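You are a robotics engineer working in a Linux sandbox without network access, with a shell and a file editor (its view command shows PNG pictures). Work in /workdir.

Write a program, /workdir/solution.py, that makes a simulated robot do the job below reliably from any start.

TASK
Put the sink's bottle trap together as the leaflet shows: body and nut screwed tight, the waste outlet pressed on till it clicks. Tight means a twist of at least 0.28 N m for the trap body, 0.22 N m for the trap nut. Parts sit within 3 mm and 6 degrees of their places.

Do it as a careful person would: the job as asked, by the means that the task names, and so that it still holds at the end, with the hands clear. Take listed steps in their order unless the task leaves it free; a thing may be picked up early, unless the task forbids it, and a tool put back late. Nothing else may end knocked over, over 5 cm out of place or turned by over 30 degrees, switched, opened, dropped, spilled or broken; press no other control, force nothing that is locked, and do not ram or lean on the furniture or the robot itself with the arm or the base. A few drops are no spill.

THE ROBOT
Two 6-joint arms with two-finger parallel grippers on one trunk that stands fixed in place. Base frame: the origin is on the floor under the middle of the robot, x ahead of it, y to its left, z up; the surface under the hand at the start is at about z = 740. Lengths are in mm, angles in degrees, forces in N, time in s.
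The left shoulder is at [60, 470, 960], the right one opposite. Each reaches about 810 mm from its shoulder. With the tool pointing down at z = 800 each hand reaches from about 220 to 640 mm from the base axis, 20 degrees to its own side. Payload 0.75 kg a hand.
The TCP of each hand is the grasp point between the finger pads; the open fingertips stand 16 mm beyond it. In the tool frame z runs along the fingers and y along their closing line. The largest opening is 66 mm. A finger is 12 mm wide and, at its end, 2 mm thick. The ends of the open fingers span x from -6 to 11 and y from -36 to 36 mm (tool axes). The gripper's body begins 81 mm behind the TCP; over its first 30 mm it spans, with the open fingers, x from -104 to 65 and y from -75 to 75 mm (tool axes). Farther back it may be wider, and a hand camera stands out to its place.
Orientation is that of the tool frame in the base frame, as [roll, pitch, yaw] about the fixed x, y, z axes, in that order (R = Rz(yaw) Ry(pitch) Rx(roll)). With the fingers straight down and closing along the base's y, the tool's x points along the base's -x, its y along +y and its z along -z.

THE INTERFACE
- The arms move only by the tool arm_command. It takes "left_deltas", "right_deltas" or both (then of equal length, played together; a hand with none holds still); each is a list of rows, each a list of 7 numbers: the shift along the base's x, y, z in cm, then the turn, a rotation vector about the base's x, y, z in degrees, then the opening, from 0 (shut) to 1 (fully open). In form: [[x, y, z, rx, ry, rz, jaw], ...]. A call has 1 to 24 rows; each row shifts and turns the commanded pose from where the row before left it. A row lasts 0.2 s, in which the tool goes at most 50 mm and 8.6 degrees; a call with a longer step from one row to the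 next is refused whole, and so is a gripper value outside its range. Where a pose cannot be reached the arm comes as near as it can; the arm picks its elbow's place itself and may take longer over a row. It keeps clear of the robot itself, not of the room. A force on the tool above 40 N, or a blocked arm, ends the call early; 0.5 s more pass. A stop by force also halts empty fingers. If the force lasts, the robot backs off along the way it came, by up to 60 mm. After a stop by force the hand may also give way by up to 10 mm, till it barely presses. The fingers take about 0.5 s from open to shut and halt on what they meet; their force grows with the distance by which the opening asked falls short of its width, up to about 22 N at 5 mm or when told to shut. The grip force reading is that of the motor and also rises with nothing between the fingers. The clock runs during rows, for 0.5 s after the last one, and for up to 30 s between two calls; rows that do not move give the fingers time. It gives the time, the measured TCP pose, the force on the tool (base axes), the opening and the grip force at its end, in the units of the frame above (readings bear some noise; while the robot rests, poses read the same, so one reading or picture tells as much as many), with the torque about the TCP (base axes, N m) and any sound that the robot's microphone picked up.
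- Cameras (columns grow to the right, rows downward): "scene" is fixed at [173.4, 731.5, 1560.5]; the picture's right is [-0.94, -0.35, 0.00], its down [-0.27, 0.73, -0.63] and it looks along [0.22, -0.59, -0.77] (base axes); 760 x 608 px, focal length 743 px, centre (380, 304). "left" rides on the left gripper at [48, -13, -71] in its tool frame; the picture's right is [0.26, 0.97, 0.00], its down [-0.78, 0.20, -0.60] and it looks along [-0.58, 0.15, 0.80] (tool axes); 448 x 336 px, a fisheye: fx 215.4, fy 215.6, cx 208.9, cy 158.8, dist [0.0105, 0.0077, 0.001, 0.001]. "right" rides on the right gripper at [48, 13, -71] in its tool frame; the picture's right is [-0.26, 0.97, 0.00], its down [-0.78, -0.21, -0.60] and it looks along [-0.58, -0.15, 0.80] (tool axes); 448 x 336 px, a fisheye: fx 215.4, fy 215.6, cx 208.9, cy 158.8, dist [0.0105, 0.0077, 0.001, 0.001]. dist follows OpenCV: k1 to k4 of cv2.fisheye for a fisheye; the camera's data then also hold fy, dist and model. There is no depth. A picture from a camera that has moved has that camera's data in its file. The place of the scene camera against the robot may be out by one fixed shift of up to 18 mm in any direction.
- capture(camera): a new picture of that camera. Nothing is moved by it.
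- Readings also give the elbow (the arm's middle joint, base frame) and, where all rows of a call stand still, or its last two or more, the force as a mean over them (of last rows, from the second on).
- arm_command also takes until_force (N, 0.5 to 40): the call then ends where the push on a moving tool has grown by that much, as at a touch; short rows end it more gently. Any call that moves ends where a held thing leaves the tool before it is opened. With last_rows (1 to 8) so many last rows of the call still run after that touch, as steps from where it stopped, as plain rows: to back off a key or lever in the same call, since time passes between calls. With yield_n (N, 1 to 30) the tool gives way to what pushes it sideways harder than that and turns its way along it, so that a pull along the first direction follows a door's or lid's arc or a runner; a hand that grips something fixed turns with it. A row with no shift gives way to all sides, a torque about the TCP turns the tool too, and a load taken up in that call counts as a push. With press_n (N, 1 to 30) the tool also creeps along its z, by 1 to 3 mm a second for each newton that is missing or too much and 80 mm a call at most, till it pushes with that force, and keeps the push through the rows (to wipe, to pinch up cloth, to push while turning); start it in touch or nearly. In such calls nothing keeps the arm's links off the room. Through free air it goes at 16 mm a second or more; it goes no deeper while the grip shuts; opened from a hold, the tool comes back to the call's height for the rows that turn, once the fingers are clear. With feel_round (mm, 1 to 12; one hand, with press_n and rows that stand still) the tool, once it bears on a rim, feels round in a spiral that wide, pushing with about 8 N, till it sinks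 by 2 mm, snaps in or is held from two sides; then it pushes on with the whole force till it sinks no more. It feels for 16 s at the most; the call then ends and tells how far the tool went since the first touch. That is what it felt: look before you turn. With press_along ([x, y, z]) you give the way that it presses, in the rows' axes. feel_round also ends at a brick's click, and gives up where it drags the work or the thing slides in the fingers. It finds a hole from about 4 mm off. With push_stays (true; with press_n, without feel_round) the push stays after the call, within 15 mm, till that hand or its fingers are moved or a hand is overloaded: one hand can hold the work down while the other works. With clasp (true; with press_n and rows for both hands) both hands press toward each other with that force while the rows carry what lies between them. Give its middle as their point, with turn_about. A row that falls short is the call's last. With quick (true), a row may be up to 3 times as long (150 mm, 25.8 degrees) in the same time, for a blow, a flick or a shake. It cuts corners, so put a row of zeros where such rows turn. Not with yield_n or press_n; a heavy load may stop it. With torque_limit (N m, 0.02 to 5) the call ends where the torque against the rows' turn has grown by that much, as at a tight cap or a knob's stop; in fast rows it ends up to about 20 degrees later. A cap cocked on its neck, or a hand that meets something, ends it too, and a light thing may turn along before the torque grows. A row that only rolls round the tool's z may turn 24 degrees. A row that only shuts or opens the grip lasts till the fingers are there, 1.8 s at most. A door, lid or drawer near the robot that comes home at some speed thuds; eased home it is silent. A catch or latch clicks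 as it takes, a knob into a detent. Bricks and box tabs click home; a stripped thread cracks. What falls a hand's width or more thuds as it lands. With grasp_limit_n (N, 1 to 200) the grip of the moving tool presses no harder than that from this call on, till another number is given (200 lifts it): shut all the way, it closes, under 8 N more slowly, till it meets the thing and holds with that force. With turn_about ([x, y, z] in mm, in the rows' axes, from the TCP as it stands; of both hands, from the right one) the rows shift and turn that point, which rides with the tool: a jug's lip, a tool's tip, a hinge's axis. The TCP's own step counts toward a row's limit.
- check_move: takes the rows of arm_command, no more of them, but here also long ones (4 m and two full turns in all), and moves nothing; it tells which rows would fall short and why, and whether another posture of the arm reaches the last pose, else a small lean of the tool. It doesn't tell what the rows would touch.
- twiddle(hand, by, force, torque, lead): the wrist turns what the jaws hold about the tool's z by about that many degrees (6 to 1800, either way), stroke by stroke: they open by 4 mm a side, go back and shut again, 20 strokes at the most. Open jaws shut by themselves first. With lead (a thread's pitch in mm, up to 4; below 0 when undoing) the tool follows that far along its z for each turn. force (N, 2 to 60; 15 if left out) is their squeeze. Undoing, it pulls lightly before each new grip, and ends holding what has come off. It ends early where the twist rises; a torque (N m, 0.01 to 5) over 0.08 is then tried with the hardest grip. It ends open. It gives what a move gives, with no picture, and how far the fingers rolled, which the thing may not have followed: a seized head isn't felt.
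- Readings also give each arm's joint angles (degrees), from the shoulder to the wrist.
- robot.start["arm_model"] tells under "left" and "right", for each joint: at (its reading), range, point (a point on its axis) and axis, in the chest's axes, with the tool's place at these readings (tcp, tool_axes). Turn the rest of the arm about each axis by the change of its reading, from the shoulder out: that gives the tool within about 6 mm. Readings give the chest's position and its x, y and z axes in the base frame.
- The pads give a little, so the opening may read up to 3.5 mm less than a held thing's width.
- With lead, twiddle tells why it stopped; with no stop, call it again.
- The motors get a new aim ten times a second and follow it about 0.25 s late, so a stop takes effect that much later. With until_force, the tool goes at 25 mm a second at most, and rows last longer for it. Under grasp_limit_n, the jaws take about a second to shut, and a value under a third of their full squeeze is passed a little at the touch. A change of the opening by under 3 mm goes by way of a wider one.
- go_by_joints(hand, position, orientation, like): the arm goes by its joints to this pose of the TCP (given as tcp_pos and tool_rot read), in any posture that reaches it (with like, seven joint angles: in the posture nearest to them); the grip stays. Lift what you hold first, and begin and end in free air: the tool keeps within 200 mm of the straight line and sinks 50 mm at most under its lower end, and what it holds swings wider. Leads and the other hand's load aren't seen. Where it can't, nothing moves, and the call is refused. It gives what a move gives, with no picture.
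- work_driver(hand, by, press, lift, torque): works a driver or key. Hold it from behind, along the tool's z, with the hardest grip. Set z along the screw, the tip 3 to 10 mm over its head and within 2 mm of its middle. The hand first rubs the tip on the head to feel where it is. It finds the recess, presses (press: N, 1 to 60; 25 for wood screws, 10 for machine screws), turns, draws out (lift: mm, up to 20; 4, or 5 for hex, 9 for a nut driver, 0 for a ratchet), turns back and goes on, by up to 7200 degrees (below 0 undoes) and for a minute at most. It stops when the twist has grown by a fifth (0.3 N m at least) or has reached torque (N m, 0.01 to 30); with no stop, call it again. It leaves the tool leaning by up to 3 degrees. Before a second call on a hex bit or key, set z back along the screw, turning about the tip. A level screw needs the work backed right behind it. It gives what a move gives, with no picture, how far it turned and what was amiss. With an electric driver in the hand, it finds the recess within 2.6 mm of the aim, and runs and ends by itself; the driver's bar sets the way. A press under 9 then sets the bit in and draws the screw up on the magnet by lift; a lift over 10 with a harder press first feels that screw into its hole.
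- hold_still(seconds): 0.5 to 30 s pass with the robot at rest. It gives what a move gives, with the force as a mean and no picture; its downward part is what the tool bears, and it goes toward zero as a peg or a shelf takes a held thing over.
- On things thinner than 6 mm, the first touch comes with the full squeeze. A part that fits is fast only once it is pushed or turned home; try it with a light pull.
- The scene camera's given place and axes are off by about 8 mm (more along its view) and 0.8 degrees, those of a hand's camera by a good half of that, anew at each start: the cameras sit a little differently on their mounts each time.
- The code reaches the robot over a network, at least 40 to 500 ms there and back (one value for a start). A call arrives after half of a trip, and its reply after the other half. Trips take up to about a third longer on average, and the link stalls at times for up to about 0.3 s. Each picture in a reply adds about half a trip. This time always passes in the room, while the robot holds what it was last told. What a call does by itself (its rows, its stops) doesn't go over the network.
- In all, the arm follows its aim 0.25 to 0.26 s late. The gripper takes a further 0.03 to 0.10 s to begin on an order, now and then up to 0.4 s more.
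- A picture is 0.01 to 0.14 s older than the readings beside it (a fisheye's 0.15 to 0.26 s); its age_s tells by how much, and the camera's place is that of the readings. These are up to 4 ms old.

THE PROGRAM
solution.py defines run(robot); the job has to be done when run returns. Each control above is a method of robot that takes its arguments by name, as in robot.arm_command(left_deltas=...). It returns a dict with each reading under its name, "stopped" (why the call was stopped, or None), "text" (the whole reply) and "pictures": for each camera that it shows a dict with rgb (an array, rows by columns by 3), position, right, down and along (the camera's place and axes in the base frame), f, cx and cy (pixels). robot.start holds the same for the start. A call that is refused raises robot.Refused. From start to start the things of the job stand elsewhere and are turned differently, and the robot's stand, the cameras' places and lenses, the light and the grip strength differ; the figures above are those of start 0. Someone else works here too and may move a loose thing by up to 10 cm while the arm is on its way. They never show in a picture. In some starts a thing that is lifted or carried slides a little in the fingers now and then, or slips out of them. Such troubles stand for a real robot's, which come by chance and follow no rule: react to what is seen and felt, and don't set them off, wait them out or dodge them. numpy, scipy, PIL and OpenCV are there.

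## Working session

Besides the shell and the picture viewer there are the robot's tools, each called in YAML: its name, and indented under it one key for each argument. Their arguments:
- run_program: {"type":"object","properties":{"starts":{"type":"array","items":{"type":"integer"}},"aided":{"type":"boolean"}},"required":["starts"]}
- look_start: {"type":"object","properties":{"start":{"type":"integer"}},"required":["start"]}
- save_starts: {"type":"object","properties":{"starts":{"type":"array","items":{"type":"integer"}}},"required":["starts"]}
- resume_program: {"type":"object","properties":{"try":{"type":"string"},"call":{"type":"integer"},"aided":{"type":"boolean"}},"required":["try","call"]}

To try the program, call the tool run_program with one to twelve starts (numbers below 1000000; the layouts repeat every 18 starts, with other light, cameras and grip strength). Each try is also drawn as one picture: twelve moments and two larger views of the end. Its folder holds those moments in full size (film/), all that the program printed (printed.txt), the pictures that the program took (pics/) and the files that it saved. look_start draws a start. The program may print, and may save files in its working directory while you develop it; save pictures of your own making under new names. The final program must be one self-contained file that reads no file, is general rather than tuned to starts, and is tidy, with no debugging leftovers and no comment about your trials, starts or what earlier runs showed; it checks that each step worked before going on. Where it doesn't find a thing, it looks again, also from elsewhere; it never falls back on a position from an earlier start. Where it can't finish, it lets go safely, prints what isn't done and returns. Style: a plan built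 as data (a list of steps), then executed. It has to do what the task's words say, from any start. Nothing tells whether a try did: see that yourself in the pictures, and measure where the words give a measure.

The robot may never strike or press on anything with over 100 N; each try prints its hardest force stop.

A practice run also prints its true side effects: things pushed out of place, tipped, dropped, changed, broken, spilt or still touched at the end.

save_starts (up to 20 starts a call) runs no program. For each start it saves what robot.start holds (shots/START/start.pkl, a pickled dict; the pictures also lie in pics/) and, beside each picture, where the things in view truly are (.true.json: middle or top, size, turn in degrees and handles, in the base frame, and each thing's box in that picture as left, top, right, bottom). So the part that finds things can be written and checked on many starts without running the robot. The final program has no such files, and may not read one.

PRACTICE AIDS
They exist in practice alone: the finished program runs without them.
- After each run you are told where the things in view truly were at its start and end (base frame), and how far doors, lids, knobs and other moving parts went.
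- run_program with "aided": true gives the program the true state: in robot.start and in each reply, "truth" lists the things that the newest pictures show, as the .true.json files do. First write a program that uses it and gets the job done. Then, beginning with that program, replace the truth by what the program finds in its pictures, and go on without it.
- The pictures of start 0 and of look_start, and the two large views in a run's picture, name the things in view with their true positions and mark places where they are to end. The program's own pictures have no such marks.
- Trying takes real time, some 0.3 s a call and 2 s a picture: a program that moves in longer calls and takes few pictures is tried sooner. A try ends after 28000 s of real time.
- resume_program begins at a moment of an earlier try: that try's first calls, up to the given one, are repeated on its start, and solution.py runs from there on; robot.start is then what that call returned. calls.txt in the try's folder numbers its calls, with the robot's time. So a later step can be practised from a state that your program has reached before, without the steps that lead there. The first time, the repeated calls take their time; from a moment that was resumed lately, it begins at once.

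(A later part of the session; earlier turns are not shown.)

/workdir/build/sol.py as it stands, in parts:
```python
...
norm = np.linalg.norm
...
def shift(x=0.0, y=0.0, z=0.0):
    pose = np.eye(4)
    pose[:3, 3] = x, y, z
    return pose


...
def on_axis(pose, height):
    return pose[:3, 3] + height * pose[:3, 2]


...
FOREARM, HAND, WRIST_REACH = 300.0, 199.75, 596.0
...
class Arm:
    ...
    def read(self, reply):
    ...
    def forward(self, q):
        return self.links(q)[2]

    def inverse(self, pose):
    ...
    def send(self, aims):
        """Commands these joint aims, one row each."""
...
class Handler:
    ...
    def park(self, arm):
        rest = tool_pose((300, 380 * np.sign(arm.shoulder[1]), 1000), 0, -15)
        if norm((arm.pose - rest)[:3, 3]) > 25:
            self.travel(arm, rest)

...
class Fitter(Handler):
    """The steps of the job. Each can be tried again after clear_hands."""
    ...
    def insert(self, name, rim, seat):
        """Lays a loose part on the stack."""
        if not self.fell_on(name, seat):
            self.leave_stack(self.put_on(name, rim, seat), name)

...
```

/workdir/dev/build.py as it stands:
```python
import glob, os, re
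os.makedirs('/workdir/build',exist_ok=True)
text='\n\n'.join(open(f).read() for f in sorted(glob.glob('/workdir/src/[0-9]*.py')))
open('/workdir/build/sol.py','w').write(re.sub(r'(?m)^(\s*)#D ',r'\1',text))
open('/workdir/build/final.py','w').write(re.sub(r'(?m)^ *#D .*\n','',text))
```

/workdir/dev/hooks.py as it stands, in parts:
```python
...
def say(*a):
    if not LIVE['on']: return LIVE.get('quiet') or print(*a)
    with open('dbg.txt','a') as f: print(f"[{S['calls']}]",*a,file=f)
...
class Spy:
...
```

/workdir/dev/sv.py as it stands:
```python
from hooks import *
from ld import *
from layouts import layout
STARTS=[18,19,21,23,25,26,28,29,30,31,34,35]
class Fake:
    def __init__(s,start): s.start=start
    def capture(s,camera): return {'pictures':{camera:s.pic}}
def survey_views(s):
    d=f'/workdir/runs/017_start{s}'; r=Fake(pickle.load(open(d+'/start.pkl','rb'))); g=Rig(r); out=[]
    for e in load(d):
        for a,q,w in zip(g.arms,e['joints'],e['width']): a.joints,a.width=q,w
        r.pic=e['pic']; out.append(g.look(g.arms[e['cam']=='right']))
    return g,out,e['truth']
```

```bash
cd /workdir && cat src/60_handling.py
```

```text
# ---------------------------------------------------------------- looking, picking up and carrying

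# Tool poses (x, y, z, heading, tilt) from which the left hand's camera covers its share of the table.
LOOKOUTS = [(430, 440, 960, -100, -20), (490, 420, 960, -70, -20), (380, 150, 940, -90, 5), (350, 110, 950, -50, 10),
            (310, 50, 960, 90, -25), (410, 100, 950, 100, -25), (450, 260, 960, 30, -15), (340, 230, 950, -20, -20)]
MIRROR_Y = 80
TILTS = (0, 8, 16, 24, 31)
LEAST_GAP, GOOD_GAP = 7.0, 25.0
Grasp = namedtuple("Grasp", "cost arm tilt heading goal_heading")


def holding_pose(name, foot, heading, tilt):
    """The tool pose that holds a part standing at this point."""
    height = PARTS[name].grip + (6 * np.sin(np.radians(tilt)) if name == "washer" else 0)
    return tool_pose(foot + height * UP, heading, tilt) @ shift(*-(ON_AXIS if name in ("body", "nut") else TIPS))


def opening_for(name):
    return np.clip(PARTS[name].width + 18, 45, MAX_OPENING)


def upright(pose, height=0.0):
    """The pose stood upright about the point at this height on its axis."""
    return nudged(pose, np.r_[swing(pose[:3, 2], UP), 0, 0, 0], on_axis(pose, height))


class Handler:
    """Finds parts and moves them about without touching anything else."""

    def __init__(self, robot):
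        self.rig = Rig(robot)
        self.bench = None

    def obstacles(self, arm, but=None):
        other_hand = apply(self.rig.other(arm).pose, HAND_POINTS)
        return np.vstack([self.bench.obstacles(but), other_hand]) if self.bench else other_hand

    def travel(self, arm, goal):
        """Moves through free air to a pose, no higher than the things on the table demand."""
        obstacles = self.obstacles(arm, arm.load)
        load = Thing(arm.load.solids, arm.grip).skin() if arm.load else None
        lowest = TIPS[None] if load is None else load

        def gap(tool):
            return min(clearance(tool, arm.width if arm.load else arm.opening, obstacles, load),
                       apply(tool, lowest)[:, 2].min() - TABLE)

        ends = [(pose, gap(pose)) for pose in (arm.pose, goal)]
        options, least = [], min(arm.pose[2, 3], goal[2, 3])
        if self.bench and norm((goal - arm.pose)[:2, 3]) > 60:
            least = max(least, self.bench.skyline(arm.load) + 15 + goal[2, 3] - apply(goal, lowest)[:, 2].min())
        for level in least + np.arange(0, 300, 20):
            raised = [arm.joints_for(arm.within_reach(shift(z=level - pose[2, 3]) @ pose))
                      for pose, _ in ends if level > pose[2, 3] + 1]
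            corners = np.clip([arm.joints, *raised, arm.joints_for(goal)], JOINT_LOW - 3, JOINT_HIGH + 3)
            path = [q for a, b in zip(corners, corners[1:])
                    for q in np.linspace(a, b, int(np.abs((b - a) / (3, 3, 4, 7, 5, 7)).max()) + 2)]
            spare = min(gap(tool) - min(GOOD_GAP, *(g - 4 + 0.25 * norm((tool - pose)[:3, 3]) for pose, g in ends))
                        for tool in (arm.forward(q + arm.offset) for q in path))
            options.append((spare, path))
            if spare >= 0 or level > 1060:
                break
        #D say('  travel', arm.side, goal[:3, 3], 'level %.0f' % level, 'spare %.0f' % max(o[0] for o in options), 'ends %.0f %.0f' % (ends[0][1], ends[1][1]))
        arm.follow(best_of(options)[1:])

    def park(self, arm):
        rest = tool_pose((300, 380 * np.sign(arm.shoulder[1]), 1000), 0, -15)
        if norm((arm.pose - rest)[:3, 3]) > 25:
            self.travel(arm, rest)

    def look_round(self, arm):
        """Pictures of this arm's share of the table."""
        self.park(self.rig.other(arm))
        views = []
        for x, y, z, heading, tilt in LOOKOUTS:
            side = np.sign(arm.shoulder[1])
            pose = tool_pose((x, MIRROR_Y + side * (y - MIRROR_Y), z), side * heading, tilt)
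            while clearance(pose, MAX_OPENING, self.obstacles(arm)) < GOOD_GAP and pose[2, 3] < 1060:
                pose = arm.within_reach(shift(z=20) @ pose)
            self.travel(arm, pose)
            views.append(self.rig.look(arm))
        self.park(arm)
        return views + [self.rig.look(arm)]

    def look_at(self, point):
        """Pictures of one place, from three sides."""
        arm = min(self.rig.arms, key=lambda arm: arm.reach_to(point))
        self.park(self.rig.other(arm))
        views = []
        for turned in (-50, 0, 50):
            for height in (120, 170, 270):
                pose = arm.within_reach(tool_pose(point, arm.heading_to(point) + turned) @ shift(70, 0, -height))
                if clearance(pose, MAX_OPENING, self.obstacles(arm)) >= GOOD_GAP and arm.inverse(pose)[4] > 15:
                    if arm.slack(pose) > 0 and arm.allows([pose]):
                        self.travel(arm, pose)
                        views.append(self.rig.look(arm))
                    break
        return views

    def survey(self):
        """Calibrates the arms on what their cameras show, and maps the table."""
        views = [view for arm in self.rig.arms for view in self.look_round(arm)]
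        seen = plain_sightings(views)
        if any(sum(view.arm is arm for view, _, _ in seen) < 4 for arm in self.rig.arms):
            raise Failed("too few parts are in view")
        calibrate(self.rig.arms, views, seen)
        #D say('offsets', [(a.offset, sum(v.arm is a for v, _, _ in seen)) for a in self.rig.arms])
        self.bench = Bench(views)
        if not self.find_parts(list(PARTS), views):
            raise Failed(f"no {' and no '.join(name for name in PARTS if name not in self.bench.parts)} can be seen")

    def find_parts(self, names, views):
        """Enters these parts in the map, with closer pictures where there is doubt; tells whether all were found."""
        doubtful = self.bench.find(views, names, 0.64)
        for name, places in doubtful.items():
            for place in places[:3]:
                if name not in self.bench.parts:
                    self.bench.find(self.look_at(place), [name], 0.56)
        return all(name in self.bench.parts for name in names)

    def find_again(self, name):
        """Looks for a lost part, first round its last place, then all over the table."""
        if not (self.find_parts([name], self.look_at(self.bench.lost[name]))
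                or self.find_parts([name], [view for arm in self.rig.arms for view in self.look_round(arm)])):
            raise Failed(f"the {name} can't be seen standing on the table")

    def check_places(self, views, point, radius):
        """Makes sure that the loose parts round a point still stand where they were seen."""
        for name, thing in list(self.bench.parts.items()):
            foot = np.r_[thing.pose[:2, 3], TABLE]
            #D if norm(foot - point) < radius: say('  place', name, np.round([100 * sighting(view, name, foot)[0] for view in views]), err(name, foot))
            if norm(foot - point) < radius and all(sighting(view, name, foot)[0] < 0.55 for view in views):
                self.bench.lose(name, foot)
                self.find_again(name)

    def sight_part(self, arm, name, reach):
        """Corrects a loose part's pose from a close picture; tells whether the part was there."""
        view, known = self.rig.look(arm), self.bench.parts[name]
        thing, others, height = Thing(known.solids, known.pose), self.bench.things(known), PARTS[name].ring[2]
        shifts = grid((reach, 1), (reach, 1), (2, 2))
        thing.pose = shift(*shifts[search(view, thing, shifts, others).argmax()]) @ thing.pose
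        fit([view], [thing], [(thing, thing.pose @ shift(z=height), [1.2, 1.2, 6, 5, 5, 3])], others)
        seen = agreement(view, thing, others)[0] > 0.55
        #D say('  sight', name, 'moved', on_axis(thing.pose, height) - on_axis(known.pose, height), err(name, thing.pose), 'q %.2f %d' % agreement(view, thing, others)); pic(name, view, [thing])
        if seen:
            known.pose = thing.pose
        else:
            self.bench.lose(name, known.pose[:3, 3])
        return seen

    def best_heading(self, arm, name, foot, tilt, rise, obstacles, turns):
        """(cost, heading) of the best way to hold a part at this foot, coming from so much higher."""
        options = [(np.inf, 0.0)]
        for turned in turns:
            heading = arm.heading_to(foot) + turned
            low = holding_pose(name, foot, heading, tilt)
            high = shift(z=rise) @ low
            if min(arm.slack(low), arm.slack(high)) > 0 and arm.joints_for(low)[4] > 13:
                gap = min(clearance(pose, opening_for(name), obstacles) for pose in (low, (low + high) / 2, high))
                if gap >= LEAST_GAP:
                    stretch = max(0, 42 - arm.joints_for(high)[2]) / 12
                    options.append((abs(turned) / 70 + max(0, GOOD_GAP - gap) ** 2 / 60 + stretch, heading))
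        return min(options)

    def grasps(self, name, foot, goal, rise, tilts=TILTS):
        """The ways, best first, to take a part from this foot to a goal onto which it is lowered by rise."""
        bench, found = self.bench, []
        obstacles = bench.obstacles(bench.parts.get(name))
        at_goal = obstacles[norm(obstacles[:, :2] - goal[:2], axis=1) > 35]
        for arm in self.rig.arms:
            turns = np.arange(-160, 161, 16)
            if name == "seal" and foot[2] > bench.floor_at(foot)[2] + 4:
                sticks = bench.tray_headings[int(bench.tray[cell_of(foot)]) - 1]
                turns = turns[np.abs(wrap(2 * (arm.heading_to(foot) + turns - sticks))) < 50]
            if name == "body":
                turns = turns[np.abs(wrap(arm.heading_to(foot) + turns - bearing(bench.parts[name].pose[:, 0]))) < 115]
            for tilt in tilts:
                put, goal_heading = self.best_heading(arm, name, goal, tilt, rise, at_goal, range(-60, 61, 20))
                if put < np.inf:
                    clear = SHAPES[name][0].height - PARTS[name].grip + 25
                    take, heading = self.best_heading(arm, name, foot, tilt, clear, obstacles, turns)
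                    found.append(Grasp(take + put + tilt / 10, arm, tilt, heading, goal_heading))
        return sorted((grasp for grasp in found if grasp.cost < np.inf), key=lambda grasp: grasp.cost)

    def pick(self, name, grasp):
        """Picks a part up; tells whether it still stood where the grasp was planned."""
        arm, thing, part = grasp.arm, self.bench.parts[name], PARTS[name]
        clear = SHAPES[name][0].height - part.grip

        def above(gap):
            return holding_pose(name, upright(thing.pose, part.grip)[:3, 3] + gap * UP, grasp.heading, grasp.tilt)

        self.park(self.rig.other(arm))
        arm.opening = MAX_OPENING
        self.travel(arm, above(clear + 25))
        if not self.sight_part(arm, name, 16):
            return False
        arm.opening = opening_for(name)
        arm.line(above(clear + 8), 8)
        arm.settle(above(clear + 8), within=1.5)
        if not self.sight_part(arm, name, 4):
            return False
        arm.line(above(1), 5)
        arm.settle(above(0))
        arm.set_jaws(0)
        #D say('  shut', name, arm.width, 'miss', (arm.pose - above(0))[:3, 3], 'F', arm.force)
        arm.load, arm.grip = thing, inv(arm.pose) @ thing.pose
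        arm.grip[1, 3] -= on_axis(arm.grip, part.grip)[1]
        arm.origin = thing.pose[:3, 3].copy(), grasp.heading
        self.check_hold(arm, name)
        arm.line(above(15), 5)
        self.check_hold(arm, name)
        return True

    @staticmethod
    def check_hold(arm, name):
        if abs(arm.width - PARTS[name].width) > 3.5:
            raise Failed(f"the {name} is not in the fingers")

    def fetch(self, name, goal, rise, tilts=TILTS):
        """Gets a part into a hand that can take it to the goal, by way of a free spot if no hand reaches both."""
        for _ in range(6):
            if name in self.bench.lost:
                self.find_again(name)
            foot = self.bench.parts[name].pose[:3, 3]
            spot, grasp = None, self.first_allowed(name, foot, self.grasps(name, foot, goal, rise, tilts))
            if not grasp:
                spot, grasp = self.stopover(name, foot, goal, rise, tilts)
            #D say('  grasp', name, grasp.arm.side, 'cost %.1f tilt %d heading %.0f goal %.0f' % (grasp.cost, *grasp[2:]), 'spot', spot, tr(name))
            if self.pick(name, grasp):
                if spot is None:
                    return grasp
                self.set_down(grasp.arm, name, spot, grasp.goal_heading)
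        raise Failed(f"the {name} could not be picked up")

    def first_allowed(self, name, foot, grasps):
        for grasp in grasps:
            self.park(self.rig.other(grasp.arm))
            if grasp.arm.allows([holding_pose(name, foot, grasp.heading, grasp.tilt)]):
                return grasp
        return None

    def stopover(self, name, foot, goal, rise, tilts):
        """A free spot from which the part can be taken to its goal, and the grasp that gets it there."""
        spots = self.bench.level_spots(SHAPES[name][0].radius + 8)
        for thing in self.bench.things(self.bench.parts[name]):
            spots = spots[norm(spots[:, None, :2] - thing.skin()[::3, :2], axis=2).min(1) > 75]
        spots = spots[np.argsort(np.max([arm.reach_to(spots) for arm in self.rig.arms], 0) + (spots[:, 0] < 290) * 500)]
        for spot in spots[:400:4]:
            if self.grasps(name, spot, goal, rise, tilts):
                grasp = self.first_allowed(name, foot, self.grasps(name, foot, spot, 20))
                if grasp:
                    return spot, grasp
        raise Failed(f"no hand can get at the {name}")

    def sight_load(self, view):
        """Corrects how the held part sits in the fingers, in which it may have slid or tipped."""
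        arm = view.arm
        thing, tips, others = arm.load, arm.pose @ shift(*TIPS), self.bench.things(arm.load)
        found = []
        for angles, slide, step in (((0,), 8, 0.5), (range(-40, 41, 5), 20, 1)):
            shifts = grid((6, step), (1, step), (slide, 2 * step)) @ tips[:3, :3].T
            options = []
            for angle in angles:
                thing.pose = tips @ turn(y=angle) @ shift(*-TIPS) @ arm.grip
                score = search(view, thing, shifts, others) - 0.004 * norm(shifts, axis=1)
                options.append((score.max(), shift(*shifts[score.argmax()]) @ thing.pose))
            thing.pose = best_of(options)
            fit([view], [thing], [(thing, tips, [1, 3, 3, 1.5, 0.6, 1.5])], others)
            found.append((agreement(view, thing, others)[0] - 0.1 * len(found), thing.pose))
            if found[0][0] > 0.67:
                break
        thing.pose = best_of(found)
        #D d = inv(arm.pose) @ thing.pose @ inv(arm.grip); say('  load', 'change', turn_of(d), apply(d, TIPS) - TIPS, 'q %.2f %d' % agreement(view, thing, others), 'w', arm.width)
        arm.grip = inv(arm.pose) @ thing.pose
        view.around = [Thing(thing.solids, thing.pose)]

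    @staticmethod
    def carrying_pose(arm, foot, heading, axis=UP):
        """The tool pose that stands the load at this foot along an axis."""
        to_tool = inv(arm.grip)
        return shift(*foot) @ turn(*swing(UP, axis)) @ turn(z=heading + 90 - bearing(to_tool[:, 1])) @ to_tool

    @staticmethod
    def touch_down(arm, depth):
        """Sinks by about this depth, till the load rests on something."""
        arm.sink(depth + 1)
        for _ in range(6):
            if arm.force[2] > 4.5:
                break
            arm.sink(2.5)

    def let_go(self, arm, opening, rise):
        arm.ease()
        if arm.load:
            arm.load.pose = upright(arm.pose @ arm.grip)
        arm.load = None
        try:
            arm.set_jaws(opening)
        except Failed:
            arm.set_jaws(opening)
        self.rise(arm, rise)

    @staticmethod
    def rise(arm, height, step=10):
        if height > 0:
            arm.line(arm.within_reach(shift(z=height) @ arm.pose), step)

    def set_down(self, arm, name, foot, heading):
        """Stands the held part on the table."""
        self.travel(arm, self.carrying_pose(arm, foot + 25 * UP, heading))
        self.check_hold(arm, name)
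        self.sight_load(self.rig.look(arm))
        arm.line(arm.swung_up(self.carrying_pose(arm, foot, heading), arm.grip[:3, 3], 6), 5)
        self.touch_down(arm, 5)
        self.let_go(arm, opening_for(name), SHAPES[name][0].height - PARTS[name].grip + 20)
        self.sight_part(arm, name, 8)
```

```bash
cd /workdir && cat src/70_assembly.py src/90_plan.py; cat dev/main.py dev/hooks.py
```

```text
# ---------------------------------------------------------------- putting the trap together

SCREWING_REACH = 562.0
STROKE, STROKE_LEAD = 320.0, 2.7
SIDE_TILT, SIDE_HEIGHT, SIDE_POINT = 74.0, 33.0, np.array([2.5, 0.0, 7.0])
SIDE_WAY = ((70, 90), (60, 20), (36, 4), (0, 0))


def side_pose(arm, foot, back=0.0, up=0.0):
    """The tool pose that holds the cup from the side, or one on the way there."""
    heading = arm.heading_to(foot)
    point = foot + apply(turn(z=heading), (-back, 0, SIDE_HEIGHT + up))
    return tool_pose(point, heading, SIDE_TILT) @ shift(*-SIDE_POINT)


def lift_for_holder(holder, foot, obstacles):
    """How far the stack has to be lifted off this foot for that hand to get at the cup."""
    for lift in range(26, 135, 12):
        poses = [side_pose(holder, foot + lift * UP, *stage) for stage in SIDE_WAY]
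        if all(holder.slack(pose) > 0 and holder.joints_for(pose)[4] < -10
               and clearance(pose, MAX_OPENING, obstacles) > 11 for pose in poses):
            return lift
    return np.inf


def rolled(arm):
    """How far the hand is turned clockwise from facing away from its shoulder."""
    return wrap(arm.heading_to(arm.pose[:3, 3]) + 90 - bearing(arm.pose[:, 1]))


class Fitter(Handler):
    """The steps of the job. Each can be tried again after clear_hands."""

    def choose_site(self, cup):
        """A level place with room round it where one hand can screw while the other holds."""
        bench, arms = self.bench, self.rig.arms
        spots = bench.level_spots(46)
        reach = np.array([arm.reach_to(spots) for arm in arms])
        usable = (spots[:, 0] >= 350) & (reach.min(0) < SCREWING_REACH - 8) & (reach.min(0) > 330) & (reach.max(0) < 760)
        spots, reach = spots[usable], reach[:, usable]
        cost = np.maximum(reach - 540, 0).sum(0) / 45 + (spots[:, 0] < 365) * 0.5
        if "body" in bench.parts:
            nearest = np.argmin([arm.reach_to(bench.parts["body"].pose[:3, 3]) for arm in arms])
            cost += 2.0 * (reach[nearest] > SCREWING_REACH)
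        for thing in bench.things(cup):
            gap = norm(spots[:, None, :2] - thing.skin()[:, :2], axis=2).min(1)
            cost += (np.maximum(100 - gap, 0) / 25) ** 2 + 50 * (gap < 48)
        obstacles, options = bench.obstacles(cup), []
        for k in np.argsort(cost)[:120:2]:
            options.append((cost[k] + lift_for_holder(arms[reach[:, k].argmax()], spots[k], obstacles) / 30, k))
        if min(options, default=(np.inf,))[0] > 50:
            raise Failed("there is no room on the table to work in")
        #D say('site', spots[min(options)[1]], 'cost %.1f %.1f' % (cost[min(options)[1]], min(options)[0]), 'reach', reach[:, min(options)[1]])
        return spots[min(options)[1]]

    def stand_cup(self):
        """Stands the cup where both hands can work on it."""
        bench = self.bench
        site = self.choose_site(bench.parts.get("cup"))
        grasp = self.fetch("cup", site, 20)
        self.set_down(grasp.arm, "cup", site, grasp.goal_heading)
        if "cup" in bench.lost or norm(bench.parts["cup"].pose[:2, 3] - site[:2]) > 15:
            raise Failed("the cup doesn't stand where it was put")
        bench.stack = Stack(bench.parts.pop("cup").pose)

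    def sight_stack(self, arm, views, reach, depth, turned=False):
        """Corrects the stack's pose, off by up to reach sideways and depth in height, from one more picture."""
        stack, view = self.bench.stack, self.rig.look(arm)
        if arm.load:
            self.sight_load(view)
        before = stack.pose
        if not views:
            stack.pose = upright(stack.pose, stack.top)
        shifts = grid((reach, 0.8), (reach, 0.8), (depth, 2))
        score = search(view, stack, shifts) - 0.001 * norm(shifts, axis=1)
        stack.pose = shift(*shifts[score.argmax()]) @ stack.pose
        if turned and "body" in stack.seats:
            find_spout([*views, view], stack)
        fit([*views, view], [stack],
            [(stack, stack.pose @ shift(z=stack.top), [0.4, 0.4, 4, 3, 3, min(depth, 2)])]
            + [(earlier, earlier.pose, [0.08, 0.08, 0.1, 0.15, 0.15, 0.15]) for earlier in views])
        views.append(view)
        #D say('  stack moved', on_axis(stack.pose, stack.top) - on_axis(before, stack.top), err('cup', stack.pose), 'q', *['%.2f/%d' % agreement(v, stack) for v in views], *(['rel', self.offset_of_load(arm), rel(self, arm)] if arm.load else [])); pic('stack', view, [stack, *view.around])
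        stack.astray = len(views) == 1 and agreement(view, stack)[0] < 0.36
        if stack.astray:
            stack.pose = before
            raise Failed("the stack is not where it was")

    def find_stack(self):
        """Looks for a stack that has gone astray and, if need be, takes it back to a place to work at."""
        stack = self.bench.stack
        last = self.bench.floor_at(stack.pose[:3, 3])
        stack.pose = shift(*last)
        shifts, score = grid((130, 2), (130, 2), (0, 1)), np.zeros((131, 131))
        for view in self.look_at(last + stack.top * UP):
            score += cv2.dilate(search(view, stack, shifts, span=2).reshape(score.shape), np.ones((3, 3)))
        stack.pose = shift(*self.bench.floor_at(last + shifts[score.argmax()]))
        #D say('  stack found', stack.pose[:3, 3], score.max(), err('cup', stack.pose))
        arm, _ = self.inspect_stack()
        if norm(stack.pose[:2, 3] - last[:2]) > 25:
            site = self.choose_site(stack)
            name = max(stack.fastened, key=stack.seats.get)
            self.lift_stack(arm, name, PARTS[name].grip, 20)
            self.travel(arm, self.carrying_pose(arm, site + 20 * UP, arm.heading_to(site)))
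            self.lower_stack(arm, site)

    def inspect_stack(self):
        """Brings the hand that screws over the stack and looks at it from all sides; gives that arm and its views."""
        stack, views = self.bench.stack, []
        arm = min(self.rig.arms, key=lambda arm: arm.reach_to(stack.pose[:3, 3]))
        self.park(self.rig.other(arm))
        arm.opening = MAX_OPENING
        for roll in (120, 0, -120):
            self.travel(arm, arm.within_reach(self.axis_pose(arm, stack.top + 14, roll)))
            self.sight_stack(arm, views, 2 if views else 14, 1 if views else 6, turned=True)
        return arm, views

    def offset_of_load(self, arm):
        """Where the load's foot is from the stack's foot, with z along the stack."""
        stack = self.bench.stack
        return apply(turn(*swing(stack.pose[:3, 2], UP)), (arm.pose @ arm.grip - stack.pose)[:3, 3])

    def sits(self, name, views):
        """Whether one of these pictures shows the part at its seat."""
        stack = self.bench.stack
        seen = [agreement(view, stack.part(name), [stack]) for view in views]
        #D say('  sits', name, *['%.2f/%d' % s for s in seen], tr(name, 'cup'))
        return any(share > (0.45 if PARTS[name].ring[3] == STEEL else 0.6) and count > 15 for share, count in seen)

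    def fell_on(self, name, seat):
        """Whether a part that was lost near the stack has come to rest at its seat."""
        stack = self.bench.stack
        if name in self.bench.lost and norm(self.bench.lost[name] - stack.pose[:3, 3]) < 30:
            stack.seat(name, seat)
            try:
                if self.sits(name, self.inspect_stack()[1]):
                    del self.bench.lost[name]
            finally:
                stack.seat(name, None if name in self.bench.lost else seat)
        return name in stack.seats

    def put_on(self, name, rim, seat, tilts=TILTS):
        """Fetches a part, leads its foot past a rim and lowers it onto its seat; gives the arm, still holding."""
        stack = self.bench.stack
        grasp = self.fetch(name, on_axis(stack.pose, seat), stack.top - seat + 22, tilts)
        arm, views = grasp.arm, []

        def at(height):
            return self.carrying_pose(arm, on_axis(stack.pose, height), grasp.goal_heading, stack.pose[:3, 2])

        def height():
            return self.offset_of_load(arm)[2]

        ahead = apply(turn(z=grasp.goal_heading), (PARTS[name].ahead, 0, 0))
        self.travel(arm, arm.within_reach(shift(*ahead) @ at(stack.top + 24)))
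        self.check_hold(arm, name)
        self.sight_stack(arm, views, 14, 6)
        if rim < stack.top - 5:
            arm.line(at(stack.top + 10), 8)
            self.sight_stack(arm, views, 2, 1)
            arm.settle(at(stack.top + 8), arm.grip[:3, 3], 1.5)
        for _ in range(5):
            arm.line(arm.swung_up(at(rim - 1), arm.grip[:3, 3], 14), 6)
            self.sight_stack(arm, views, 2 if views else 8, 1)
            arm.sink(height() - rim - 6)
            arm.settle(at(rim - 1), arm.grip[:3, 3], 1.0, gap=5)
            self.sight_stack(arm, views, 0, 1)
            arm.settle(at(rim - 1), arm.grip[:3, 3], 0.6, gap=5)
            #D say('  hover', self.offset_of_load(arm))
            arm.sink(height() - rim + 6)
            #D say('  entered', self.offset_of_load(arm), 'rim', rim, 'F', arm.force)
            if height() < max(rim - 3.5, seat + 2):
                break
            arm.sink(3)
            #D say('  AGAIN', self.offset_of_load(arm), 'F', arm.force); pic('again', self.rig.look(arm), [stack])
            if height() < rim - 3.5:
                break
            views = []
        else:
            raise Failed(f"the {name} doesn't go on")
        if height() > seat + 14:
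            arm.line(at(seat + 9), 4, learn=False)
            #D say('  down', self.offset_of_load(arm), 'F', arm.force)
        for _ in range(3):
            if height() > seat + 3:
                arm.settle(at(seat), arm.grip[:3, 3], 1.5, gap=height() - seat)
            self.touch_down(arm, min(height() - seat, 10))
            #D say('  seated', self.offset_of_load(arm), 'F', arm.force, tr(name, 'cup'))
            if height() < seat + 3.5:
                stack.seat(name, seat)
                del self.bench.parts[name]
                arm.load = None
                return arm
        raise Failed(f"the {name} doesn't go down to its seat")

    def leave_stack(self, arm, name):
        """Lets go of a part on the stack and looks whether it stays at its seat."""
        stack, views = self.bench.stack, []
        self.let_go(arm, opening_for(name), self.depth_in_stack(arm))
        arm.set_jaws(MAX_OPENING)
        self.sight_stack(arm, views, 10, 0.5)
        if not self.sits(name, views):
            stack.seat(name, None)
            self.bench.lose(name, stack.pose[:3, 3])
            raise Failed(f"the {name} is not seen at its seat")

    def depth_in_stack(self, arm):
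        """How far the hand has to rise for its fingers and its load to be clear of the stack."""
        stack = self.bench.stack
        lowest = min([apply(arm.pose, TIPS)] + ([(arm.pose @ arm.grip)[:3, 3]] if arm.load else []), key=lambda p: p[2])
        if stack is None or norm(lowest[:2] - stack.pose[:2, 3]) > 70:
            return 0.0
        return max(on_axis(stack.pose, stack.top + 14)[2] - lowest[2], 0)

    def insert(self, name, rim, seat):
        """Lays a loose part on the stack."""
        if not self.fell_on(name, seat):
            self.leave_stack(self.put_on(name, rim, seat), name)

    def press_on(self, name, rim, rest, seat):
        """Sets a part on the stack and presses it, harder and harder, till it clicks."""
        stack = self.bench.stack
        self.rig.clicked &= name not in self.bench.parts
        arm = self.take_over(name) if self.fell_on(name, rest) else self.put_on(name, rim, rest)
        for force in (8, 12, 17, 24):
            arm.press(force)
            #D say('  pressed', force, self.rig.clicked, arm.force, tr(name, 'pipe', 'cup'))
            if self.rig.clicked:
                stack.seat(name, seat)
                stack.fastened.add(name)
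                return self.leave_stack(arm, name)
        raise Failed(f"the {name} doesn't click")

    def axis_pose(self, arm, height, roll, point=ON_AXIS):
        """The tool along the stack's axis with a point of its fingers at this height and the wrist rolled that far."""
        stack = self.bench.stack
        return (shift(*on_axis(stack.pose, height)) @ turn(*swing(UP, stack.pose[:3, 2]))
                @ tool_pose((0, 0, 0), arm.heading_to(stack.pose[:3, 3]) - roll) @ shift(*-point))

    def grip_from_above(self, arm, name, height, point=ON_AXIS):
        """Grips a part of the stack this high over its own foot."""
        height += self.bench.stack.seats[name]
        arm.line(self.axis_pose(arm, height + 0.5, rolled(arm), point), 6)
        arm.settle(self.axis_pose(arm, height, rolled(arm), point), point, 1.1)
        arm.set_jaws(0)
        #D say('  gripped', name, arm.width, 'miss', apply(inv(arm.pose), on_axis(self.bench.stack.pose, height)) - point)
        if arm.width < PARTS[name].width - 3.5:
            raise Failed(f"the {name} is not in the fingers")

    def take_over(self, name):
        """Grips a part of the stack along its axis; gives the arm."""
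        arm, _ = self.inspect_stack()
        arm.roll(-STROKE / 2 - rolled(arm))
        self.grip_from_above(arm, name, PARTS[name].grip)
        return arm

    def screw_on(self, name, rim, rest, seat, tilts):
        """Sets a part on its thread and turns it down."""
        arm = None if self.fell_on(name, rest) else self.put_on(name, rim, rest, tilts)
        if arm and arm.pose[2, 2] > -0.997:
            self.leave_stack(arm, name)
            arm = None
        self.run_down(arm or self.take_over(name), name, seat)

    def run_down(self, arm, name, seat):
        """Turns the gripped part, stroke by stroke, till it sinks no more; pressing keeps the cup from turning along."""
        stack = self.bench.stack
        for stroke in range(9):
            if stroke:
                self.grip_from_above(arm, name, PARTS[name].grip)
            arm.press(14)
            before = arm.pose[2, 3]
            arm.roll(STROKE / 2 - rolled(arm))
            drop = np.clip(before - arm.pose[2, 3], 0, STROKE_LEAD)
            #D say('  stroke drop %.1f' % (before - arm.pose[2, 3]), 'F', arm.force, 'Mz', arm.moment[2], 'w', arm.width, tr(name, 'cup'))
            stack.seat(name, max(seat, stack.seats[name] - drop))
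            self.let_go(arm, MAX_OPENING, 0)
            stack.pose = shift(*(apply(arm.pose, ON_AXIS) - stack.pose[:3, 3])[:2]) @ upright(stack.pose)
            if drop < 1.5 and stack.seats[name] < seat + (2.5 if stroke > 4 else 0.5):
                stack.seat(name, seat)
                stack.fastened.add(name)
                return self.rise(arm, self.depth_in_stack(arm))
            arm.roll(-STROKE / 2 - rolled(arm))
            self.sight_stack(arm, [], 4, 0.3, turned=True)
        raise Failed(f"the {name} doesn't run down its thread")

    def lift_stack(self, arm, name, height, lift):
        """Lifts the stack by a fastened part, with the fingers clear of the spout."""
        stack = self.bench.stack
        facing = arm.heading_to(stack.pose[:3, 3]) + 180
        arm.roll(np.clip(wrap(facing - bearing(stack.pose[:, 0])), -168, 168) - rolled(arm))
        self.sight_stack(arm, [], 2, 0.5)
        self.grip_from_above(arm, name, height, TIPS)
        arm.load, arm.grip, arm.origin = stack, inv(arm.pose) @ stack.pose, (stack.pose[:3, 3].copy(), None)
        self.rise(arm, lift, 6)

    def lower_stack(self, arm, foot):
        stack = self.bench.stack
        arm.line(shift(*foot + 6 * UP - (arm.pose @ arm.grip)[:3, 3]) @ arm.pose, 5)
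        self.touch_down(arm, 5)
        self.let_go(arm, MAX_OPENING, stack.top + 14 - apply(inv(arm.grip), TIPS)[2])
        self.sight_stack(arm, [], 8, 6)

    def tighten(self, name, height, twist):
        """Lifts the stack by a screwed part and twists that against the other hand, which holds the cup."""
        stack = self.bench.stack
        if name not in stack.fastened:
            self.run_down(self.take_over(name), name, stack.seats[name])
        arm, views = self.inspect_stack()
        holder, foot = self.rig.other(arm), stack.pose[:3, 3].copy()
        self.check_places(views, side_pose(holder, foot, 100)[:3, 3], 200)
        lift = lift_for_holder(holder, self.bench.floor_at(foot), self.bench.obstacles(stack))
        #D say('  lift', lift, 'spout', err('body', stack.pose @ shift(z=56)))
        if lift == np.inf:
            raise Failed("there is no room to hold the cup")
        self.park(holder)
        self.travel(arm, self.axis_pose(arm, stack.top + 14, -120))
        self.lift_stack(arm, name, height, lift)
        arm.roll(wrap(arm.heading_to(foot) + 180 - holder.heading_to(foot)) - 20 - rolled(arm))
        arm.roll(8)
        friction = arm.moment[2]
        stack.pose = arm.pose @ arm.grip
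        self.hold_cup(holder)
        reached = self.twist(arm, friction, twist + 0.13)
        #D self.rig.look(holder); say('  twisted %.2f' % reached, tr(name, 'body', 'cup'))
        self.release_cup(holder)
        self.lower_stack(arm, foot)
        if reached < twist / 2:
            stack.fastened.remove(name)
        if reached < twist + 0.03:
            raise Failed(f"the {name} is not tight")

    @staticmethod
    def twist(arm, friction, goal):
        """Twists up to a torque, or till the fingers slip; gives the greatest torque beyond the wrist's friction."""
        torques, width = [], arm.width
        for _ in range(25):
            arm.roll(2.5)
            torques.append(arm.moment[2] - friction)
            #D h = arm.rig.other(arm); say('   twist Mz %.2f fr %.2f lag %.2f' % (arm.moment[2], friction, arm.aim[5] - arm.joints[5]), 'holder', h.moment[2], arm.width, h.width)
            slipping = max(torques) > goal / 2 and np.argmax(torques) < len(torques) - 2
            if torques[-1] >= goal or slipping or arm.width < width - 0.8:
                break
        arm.ease()
        return max(torques)

    def hold_cup(self, arm):
        stack, views = self.bench.stack, []
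        arm.opening = MAX_OPENING
        self.travel(arm, side_pose(arm, stack.pose[:3, 3], *SIDE_WAY[0]))
        for stage in SIDE_WAY[1:-1]:
            arm.line(side_pose(arm, stack.pose[:3, 3], *stage), 12)
            self.sight_stack(arm, views, 3 if views else 14, 2 if views else 14)
        arm.settle(side_pose(arm, stack.pose[:3, 3], *SIDE_WAY[-2]), SIDE_POINT, 1.5)
        arm.line(side_pose(arm, stack.pose[:3, 3]), 6)
        arm.settle(side_pose(arm, stack.pose[:3, 3]), SIDE_POINT, 1.2)
        arm.set_jaws(0)
        #D say('  holder', arm.width, arm.force)
        self.check_hold(arm, "cup")

    def release_cup(self, arm):
        foot = self.bench.stack.pose[:3, 3]
        self.let_go(arm, MAX_OPENING, 0)
        for stage in SIDE_WAY[1::-1]:
            arm.line(side_pose(arm, foot, *stage), 10)
        self.park(arm)

    def clear_hands(self):
        """Gets both hands empty and out of the way, whatever they were at."""
        for arm in sorted(self.rig.arms, key=lambda arm: -arm.pose[2, 2]):
            if arm.pose[2, 2] > -0.5:
                self.release_cup(arm)
            elif arm.load:
                self.put_back(arm)
            else:
                self.let_go(arm, MAX_OPENING, self.depth_in_stack(arm) if self.bench else 0)
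            self.park(arm)

    def put_back(self, arm):
        """Puts the load back where it was taken from, or notes where the hand lost it."""
        bench, (foot, heading), held = self.bench, arm.origin, 5 < arm.width < MAX_OPENING - 3
        name = next((name for name, thing in bench.parts.items() if thing is arm.load), None)
        if not name and held:
            self.lower_stack(arm, foot)
        elif not name:
            self.let_go(arm, MAX_OPENING, bench.stack.top + 14 - apply(inv(arm.grip), TIPS)[2])
            bench.stack.pose, bench.stack.astray = shift(*foot), True
        elif held:
            self.rise(arm, self.depth_in_stack(arm), 5)
            self.set_down(arm, name, foot, heading)
        else:
            bench.lose(name, apply(arm.pose, TIPS))
            self.let_go(arm, MAX_OPENING, self.depth_in_stack(arm))
# ---------------------------------------------------------------- the plan

# Heights are those of the part's foot over the cup's: where it meets the rim, rests at first and sits in the end.
Step = namedtuple("Step", "title action details")
PLAN = [
    Step("find the parts", Fitter.survey, {}),
    Step("stand the cup ready", Fitter.stand_cup, {}),
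    Step("lay the seal on the cup", Fitter.insert, dict(name="seal", rim=66, seat=52)),
    Step("screw the body on", Fitter.screw_on, dict(name="body", rim=66, rest=64.5, seat=56, tilts=(0,))),
    Step("tighten the body", Fitter.tighten, dict(name="body", height=50, twist=0.28)),
    Step("put the pipe in", Fitter.insert, dict(name="pipe", rim=140, seat=96)),
    Step("slide the washer down the pipe", Fitter.insert, dict(name="washer", rim=196, seat=140)),
    Step("screw the nut on", Fitter.screw_on, dict(name="nut", rim=175, rest=136.5, seat=129, tilts=TILTS)),
    Step("tighten the nut", Fitter.tighten, dict(name="nut", height=9, twist=0.22)),
    Step("press the outlet on", Fitter.press_on, dict(name="outlet", rim=196, rest=184, seat=180)),
    Step("put the sieve in", Fitter.insert, dict(name="sieve", rim=222, seat=200)),
]
ATTEMPTS = 4


def clear_hands(fitter):
    for _ in range(ATTEMPTS):
        try:
            return fitter.clear_hands()
        except Failed as trouble:
            print(f"While clearing the hands: {trouble}.")
            #D say('TROUBLE clearing', trouble)


def carry_out(fitter, step):
    """Tries a step till it has worked, with the hands cleared in between; tells whether it has."""
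    for _ in range(ATTEMPTS):
        try:
            if fitter.bench and fitter.bench.stack and fitter.bench.stack.astray:
                fitter.find_stack()
            step.action(fitter, **step.details)
            return True
        except Failed as trouble:
            print(f"While trying to {step.title}: {trouble}.")
            #D say('TROUBLE', trouble); save(fitter, 'c%d' % S['calls'])
            clear_hands(fitter)
    return False


def run(robot):
    fitter = Fitter(robot)
    for number, step in enumerate(PLAN):
        if not carry_out(fitter, step):
            print("Not done:", "; ".join(step.title for step in PLAN[number:]) + ".")
            return
    clear_hands(fitter)
    print("The bottle trap is put together.")
from hooks import *
import traceback
sol.print=lambda *a:None
def main(robot,state=None,last=99,first=None,prep=None):
    robot=Spy(robot)
    if state:
        job,s=pickle.load(open(f'/workdir/runs/{state[0]}/state_{state[1]}.pkl','rb')); S.update(s); job.rig.robot=robot; first=S['step'] if first is None else first
    else: job=Fitter(robot); pickle.dump(robot.start,open('start.pkl','wb'))
    try:
        if prep: prep(job)
        if state and str(state[1])[0]=='c': sol.clear_hands(job)
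        for k,step in list(enumerate(PLAN))[first:last]:
            S['step']=k; say(f'=== {k} {step.title} t={S["t"]:.0f} cpu={time.process_time():.0f}'); save(job,k)
            if not sol.carry_out(job,step): say('GAVE UP'); print('gave up at',k); return
        sol.clear_hands(job)
    except Exception: say('CRASH',traceback.format_exc()[-700:]); print('crashed'); return
    say(f'=== END t={S["t"]:.0f} cpu={time.process_time():.0f}')
import os; os.environ['OPENBLAS_NUM_THREADS']='1'
import sys, pickle, time; sys.path[:0]=['/workdir/build','/workdir/dev']
import sol; from sol import *
cv2.setNumThreads(1); np.set_printoptions(suppress=True,linewidth=200,precision=1)
S=dict(calls=0,truth={},pics=0,t=0,n=0); LIVE=dict(on=False,pic=None)
def say(*a):
    if not LIVE['on']: return LIVE.get('quiet') or print(*a)
    with open('dbg.txt','a') as f: print(f"[{S['calls']}]",*a,file=f)
SKIP=('left_','right_','chest','left joints','right joints','text','truth','pictures','time_s','taken')
class Spy:
    def __init__(s,r):
        s._r=r; s.start=r.start; s.Refused=r.Refused; s._note(r.start); LIVE['on']=True
    def _note(s,r):
        for t in r.get('truth',[]):
            k=t['name'].split()[-1]+('' if 'tray' not in t['name'] else 'L' if min(t['size'][:2])>180 else 'R'); S['truth'][k]=dict(t,call=S['calls'])
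    def __getattr__(s,n):
        if n.startswith('__'): raise AttributeError(n)
        def f(**kw):
            r=getattr(s._r,n)(**kw); S['calls']+=1; s._note(r); S['t']=r.get('time_s',S['t'])
            x={k:v for k,v in r.items() if not k.startswith(SKIP) and v}
            if n=='check_move':
                if 'every row is in reach' not in r['text']: say('  CHECK',r['text'][:200].replace('\n',' '))
            elif x: say('  REPLY',n,x)
            if n=='capture': LIVE['pic']=r['pictures'][kw['camera']]
            with open('calls.pkl','ab') as fh: pickle.dump((S['calls'],n,kw,{k:v for k,v in r.items() if k!='pictures'}),fh)
            return r
        return f
def keep(rig,v):
    if not LIVE['on']: return
    with open('log.pkl','ab') as f: pickle.dump(dict(pic=LIVE['pic'],pose=v.pose,clear=np.packbits(v.clear),cam=v.arm.side,call=S['calls'],truth=dict(S['truth']),joints=[a.joints for a in rig.arms],width=[a.width for a in rig.arms],tool=v.arm.pose,grip=v.arm.grip,load=v.arm.load),f)
def save(job,name):
    r=job.rig.robot; job.rig.robot=None; pickle.dump((job,dict(S)),open(f'state_{name}.pkl','wb')); job.rig.robot=r
def draw(view,things,others=(),scale=3,size=None,center=None):
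    im=cv2.resize(np.ascontiguousarray(np.clip(view.image[...,2::-1],0,255).astype(np.uint8)),None,fx=scale,fy=scale,interpolation=cv2.INTER_CUBIC); al=[]
    for th,c in zip(things,[(0,255,0),(255,0,255),(0,255,255),(255,255,0)]*4):
        uv=view.edges(th,[*things,*others],3).pixels; al.append(uv)
        for u in np.round((uv+.5)*scale-1).astype(int): im[max(u[1],0):u[1]+2,max(u[0],0):u[0]+2]=c
    if size:
        al=np.vstack(al+[np.zeros((0,2))]); c=view.pixels(center) if center is not None else (al.min(0)+al.max(0))/2 if len(al) else view.centre
        im=cv2.getRectSubPix(im,(size,size),tuple(np.round(c*scale)+.5))
    return np.ascontiguousarray(im[::-1,::-1])
def pic(tag,view,things):
    if LIVE['on']:
        im=draw(view,things,scale=2,size=400); cv2.putText(im,f"{S['calls']} {tag}",(4,16),0,.55,(0,255,255),2); cv2.imwrite(f"v{S['calls']:04d}.jpg",im)
def tr(*ns):
    return ' | '.join(f"{n} {np.array(t['centre'][:2])} z{t['foot_top_z'][0]:.0f} yaw{t['yaw']:.0f} t{t['tilt']}"+'(old)'*(t.get('call',0)<S['calls']) for n in ns if (t:=S['truth'].get(n)))
def true_pose(n,truth=None):
    t=(truth or S['truth'])[n]; return shift(*t['centre'][:2],t['foot_top_z'][0])@turn(z=t['yaw'])@shift(-14.5*(n=='body'))
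def err(n,p):
    if n not in S['truth'] or p is None: return ''
    T=true_pose(n); return f"err {p-T[:3,3]}" if p.ndim==1 else f"err {p[:3,3]-T[:3,3]} tilt {swing(UP,p[:3,2])[:2]}"+(f" yaw {wrap(bearing(p[:,0])-bearing(T[:,0])):.0f}" if n=='body' else '')
def view_of(e):
    v=View(e['pic']); v.pose=e['pose'].copy(); w=v.clear; c=e['clear']; v.clear=c.copy() if c.ndim==2 else np.unpackbits(c).reshape(w.shape); v.judge_colours(w>v.clear); return v
def moves(a,q0,aims,a0):
    with open('moves.pkl','ab') as f: pickle.dump(dict(call=S['calls'],side=a.side,by=sys._getframe(2).f_code.co_name,a0=a0,q0=q0,aims=np.array(aims),q=a.joints,sag=a.sag.copy(),F=a.force,load=a.load is not None),f)
def rel(job,arm):
    n=next((n for n,t in job.bench.parts.items() if t is arm.load),None)
    return true_pose(n)[:3,3]-true_pose('cup')[:3,3] if n in S['truth'] and 'cup' in S['truth'] else ''
for _k in 'rel moves say keep save pic tr err S true_pose'.split(): setattr(sol,_k,globals()[_k])
```

```bash
cd /workdir && grep -H "REPLY" runs/020_start*/dbg.txt | grep -v snap | cut -c1-260 | head -40; cat dev/t9.py | head -50
```

```text
runs/020_start110/dbg.txt:[341]   REPLY arm_command {'left hand out of reach, approached as far as the arm can': "row 1 (row 1: the arm would meet the robot's body; short by 8.0 mm and 0.0 degrees)"}
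runs/020_start110/dbg.txt:[378]   REPLY arm_command {'right hand out of reach, approached as far as the arm can': "row 6 (row 6: the arm would meet the robot's body; short by 8.0 mm and 0.0 degrees)"}
runs/020_start111/dbg.txt:[152]   REPLY arm_command {'stopped': 'stopped in row 1 (right hand): the held thing left the tool; the commanded pose is now the measured one', 'stopped in row 1 (right hand)': 'the held thing left the tool; the commanded pose is now
runs/020_start112/dbg.txt:[105]   REPLY arm_command {'stopped': 'stopped in row 9 (left hand): the held thing left the tool; the commanded pose is now the measured one', 'stopped in row 9 (left hand)': 'the held thing left the tool; the commanded pose is now t
runs/020_start120/dbg.txt:[520]   REPLY arm_command {'stopped': 'stopped in row 22 (right hand): the force on the tool passed its limit at 44 N (the readings are from after the stop); the commanded pose is now the measured one', 'stops so far': '1, the hardest
runs/020_start120/dbg.txt:[521]   REPLY arm_command {'heard': 'thud', 'stops so far': '1, the hardest at 44 N'}
runs/020_start120/dbg.txt:[522]   REPLY arm_command {'stops so far': '1, the hardest at 44 N'}
runs/020_start120/dbg.txt:[523]   REPLY arm_command {'stops so far': '1, the hardest at 44 N'}
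runs/020_start120/dbg.txt:[524]   REPLY arm_command {'stops so far': '1, the hardest at 44 N'}
runs/020_start120/dbg.txt:[525]   REPLY arm_command {'stops so far': '1, the hardest at 44 N'}
runs/020_start120/dbg.txt:[526]   REPLY arm_command {'stops so far': '1, the hardest at 44 N'}
runs/020_start120/dbg.txt:[528]   REPLY arm_command {'stops so far': '1, the hardest at 44 N'}
runs/020_start120/dbg.txt:[529]   REPLY arm_command {'stops so far': '1, the hardest at 44 N'}
runs/020_start120/dbg.txt:[532]   REPLY arm_command {'stops so far': '1, the hardest at 44 N'}
runs/020_start120/dbg.txt:[535]   REPLY arm_command {'stops so far': '1, the hardest at 44 N'}
runs/020_start120/dbg.txt:[538]   REPLY arm_command {'stops so far': '1, the hardest at 44 N'}
runs/020_start120/dbg.txt:[541]   REPLY arm_command {'right hand out of reach, approached as far as the arm can': 'row 4 (row 4: the arm is stretched; short by 5.0 mm and 0.0 degrees)', 'stops so far': '1, the hardest at 44 N'}
runs/020_start120/dbg.txt:[542]   REPLY arm_command {'stops so far': '1, the hardest at 44 N'}
runs/020_start120/dbg.txt:[543]   REPLY arm_command {'stops so far': '1, the hardest at 44 N'}
runs/020_start120/dbg.txt:[544]   REPLY arm_command {'stops so far': '1, the hardest at 44 N'}
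runs/020_start120/dbg.txt:[545]   REPLY arm_command {'stops so far': '1, the hardest at 44 N'}
runs/020_start120/dbg.txt:[546]   REPLY arm_command {'stops so far': '1, the hardest at 44 N'}
runs/020_start120/dbg.txt:[547]   REPLY arm_command {'stops so far': '1, the hardest at 44 N'}
runs/020_start120/dbg.txt:[549]   REPLY arm_command {'stops so far': '1, the hardest at 44 N'}
runs/020_start120/dbg.txt:[550]   REPLY arm_command {'stops so far': '1, the hardest at 44 N'}
runs/020_start120/dbg.txt:[552]   REPLY arm_command {'stops so far': '1, the hardest at 44 N'}
runs/020_start120/dbg.txt:[553]   REPLY arm_command {'stops so far': '1, the hardest at 44 N'}
runs/020_start120/dbg.txt:[554]   REPLY arm_command {'stops so far': '1, the hardest at 44 N'}
runs/020_start120/dbg.txt:[555]   REPLY arm_command {'stops so far': '1, the hardest at 44 N'}
runs/020_start120/dbg.txt:[556]   REPLY arm_command {'stops so far': '1, the hardest at 44 N'}
runs/020_start120/dbg.txt:[557]   REPLY arm_command {'stops so far': '1, the hardest at 44 N'}
runs/020_start120/dbg.txt:[558]   REPLY arm_command {'stops so far': '1, the hardest at 44 N'}
runs/020_start120/dbg.txt:[559]   REPLY arm_command {'stops so far': '1, the hardest at 44 N'}
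runs/020_start120/dbg.txt:[560]   REPLY arm_command {'stops so far': '1, the hardest at 44 N'}
runs/020_start120/dbg.txt:[562]   REPLY arm_command {'stops so far': '1, the hardest at 44 N'}
runs/020_start120/dbg.txt:[563]   REPLY arm_command {'stops so far': '1, the hardest at 44 N'}
runs/020_start120/dbg.txt:[564]   REPLY arm_command {'stops so far': '1, the hardest at 44 N'}
runs/020_start120/dbg.txt:[565]   REPLY arm_command {'stops so far': '1, the hardest at 44 N'}
runs/020_start120/dbg.txt:[566]   REPLY arm_command {'stops so far': '1, the hardest at 44 N'}
runs/020_start120/dbg.txt:[567]   REPLY arm_command {'stops so far': '1, the hardest at 44 N'}
from sv import *
from scipy.optimize import least_squares
import glob
def data(d):
    r=Fake(pickle.load(open(d+'/start.pkl','rb'))); g=Rig.__new__(Rig); g.robot=r; arms={s:Arm(g,s) for s in('left','right')}
    C=calls(d); stop=min([k for k,c in C.items() if c[0]=='arm_command' and (c[2]['stopped'] or 'out of reach' in c[2]['text'])]+[9999])
    out={s:[] for s in arms}
    for m in load(d,'moves'):
        if m['call']>=stop or m['by']!='follow' or m['call']<5: continue
        A=np.vstack([m['a0'],m['aims']]); way=np.zeros(6); a=arms[m['side']]
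        for j in range(6):
            x=A[::-1,j]-A[-1,j]; k=np.flatnonzero(np.abs(x)>[1.5,3.5,2.5,1.2,1.5,1.5][j])
            if len(k) and (np.sign(x[k[0]])*x[:k[0]]).min()>-.03: way[j]=-np.sign(x[k[0]])
        if abs(m['q'][4])>20: out[m['side']].append((a.forward(A[-1]),m['q'],way,m['call']))
    return arms,out,r.start
if __name__=='__main__':
    np.set_printoptions(precision=2); ALL=[]
    for d in sorted(glob.glob('/workdir/runs/%s_start*'%sys.argv[1]))[:int(sys.argv[2])]:
        arms,D,st=data(d)
        for s,a in arms.items():
            if len(D[s])<25: continue
            q=np.array([e[1] for e in D[s]]); way=np.array([e[2] for e in D[s]]); play=np.array([a.play(x) for x in q])
            lag=lambda x:np.array([a.inverse(shift(*x[3:])@e[0]@turn(*x[:3])) for e in D[s]])-q
            f=lambda x:((lag(x)-JOINT_SAG-way*play)*np.abs(way)).ravel()
            R=least_squares(f,np.zeros(6),loss='soft_l1',f_scale=.2,diff_step=None,x_scale=[1,1,1,5,5,5])
            rms=lambda x:np.sqrt((f(x).reshape(-1,6)**2).sum(0)/np.abs(way).sum(0))
            print(d[-3:],s[0],len(q),R.x.round(1),rms(0*R.x),rms(R.x))
```

```bash
cd /workdir && sed -i "s/'time_s','taken')/'time_s','taken','stops so far','stopped in')/" dev/hooks.py && cat > solution.py <<'E'
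import sys; sys.path.insert(0,'/workdir/dev')
from main import *
def run(robot):
    robot=Spy(robot); job=Fitter(robot); np.set_printoptions(precision=2)
    for a in job.rig.arms: job.park(a)
    def probe(a):
        P=a.forward(a.aim)
        for d in ((400,0,0),(0,0,300)):
            t=robot._r.check_move(**{a.side+'_deltas':[[d[0]/10,d[1]/10,d[2]/10,0,0,0,1]]})['text']
            say(d,'dist',norm(on_axis(shift(*d)@P,-HAND)-a.shoulder),t[:120].replace('\n',' '))
    for a in job.rig.arms:
        say('lag',a.aim-a.joints); probe(a)
        for d in ((0,0,0),(5,-5,12),(0,0,30),(0,0,-30)):
            P=shift(*d)@a.forward(a.aim); a.aim=a.inverse(P)
            r=robot.go_by_joints(hand=a.side,position=P[:3,3].tolist(),orientation=Rotation.from_matrix(P[:3,:3]).as_euler('xyz',degrees=True).tolist(),like=np.insert(a.aim,2,0).tolist())
            a.read(r); say(d,'lag',a.aim-a.joints,r['time_s'],'pos',a.reading[:3,3]-P[:3,3]); probe(a)
            a.send([a.aim]*3); say('   still lag',a.aim-a.joints)
E
python3 dev/build.py
```

```text
(no output)
```

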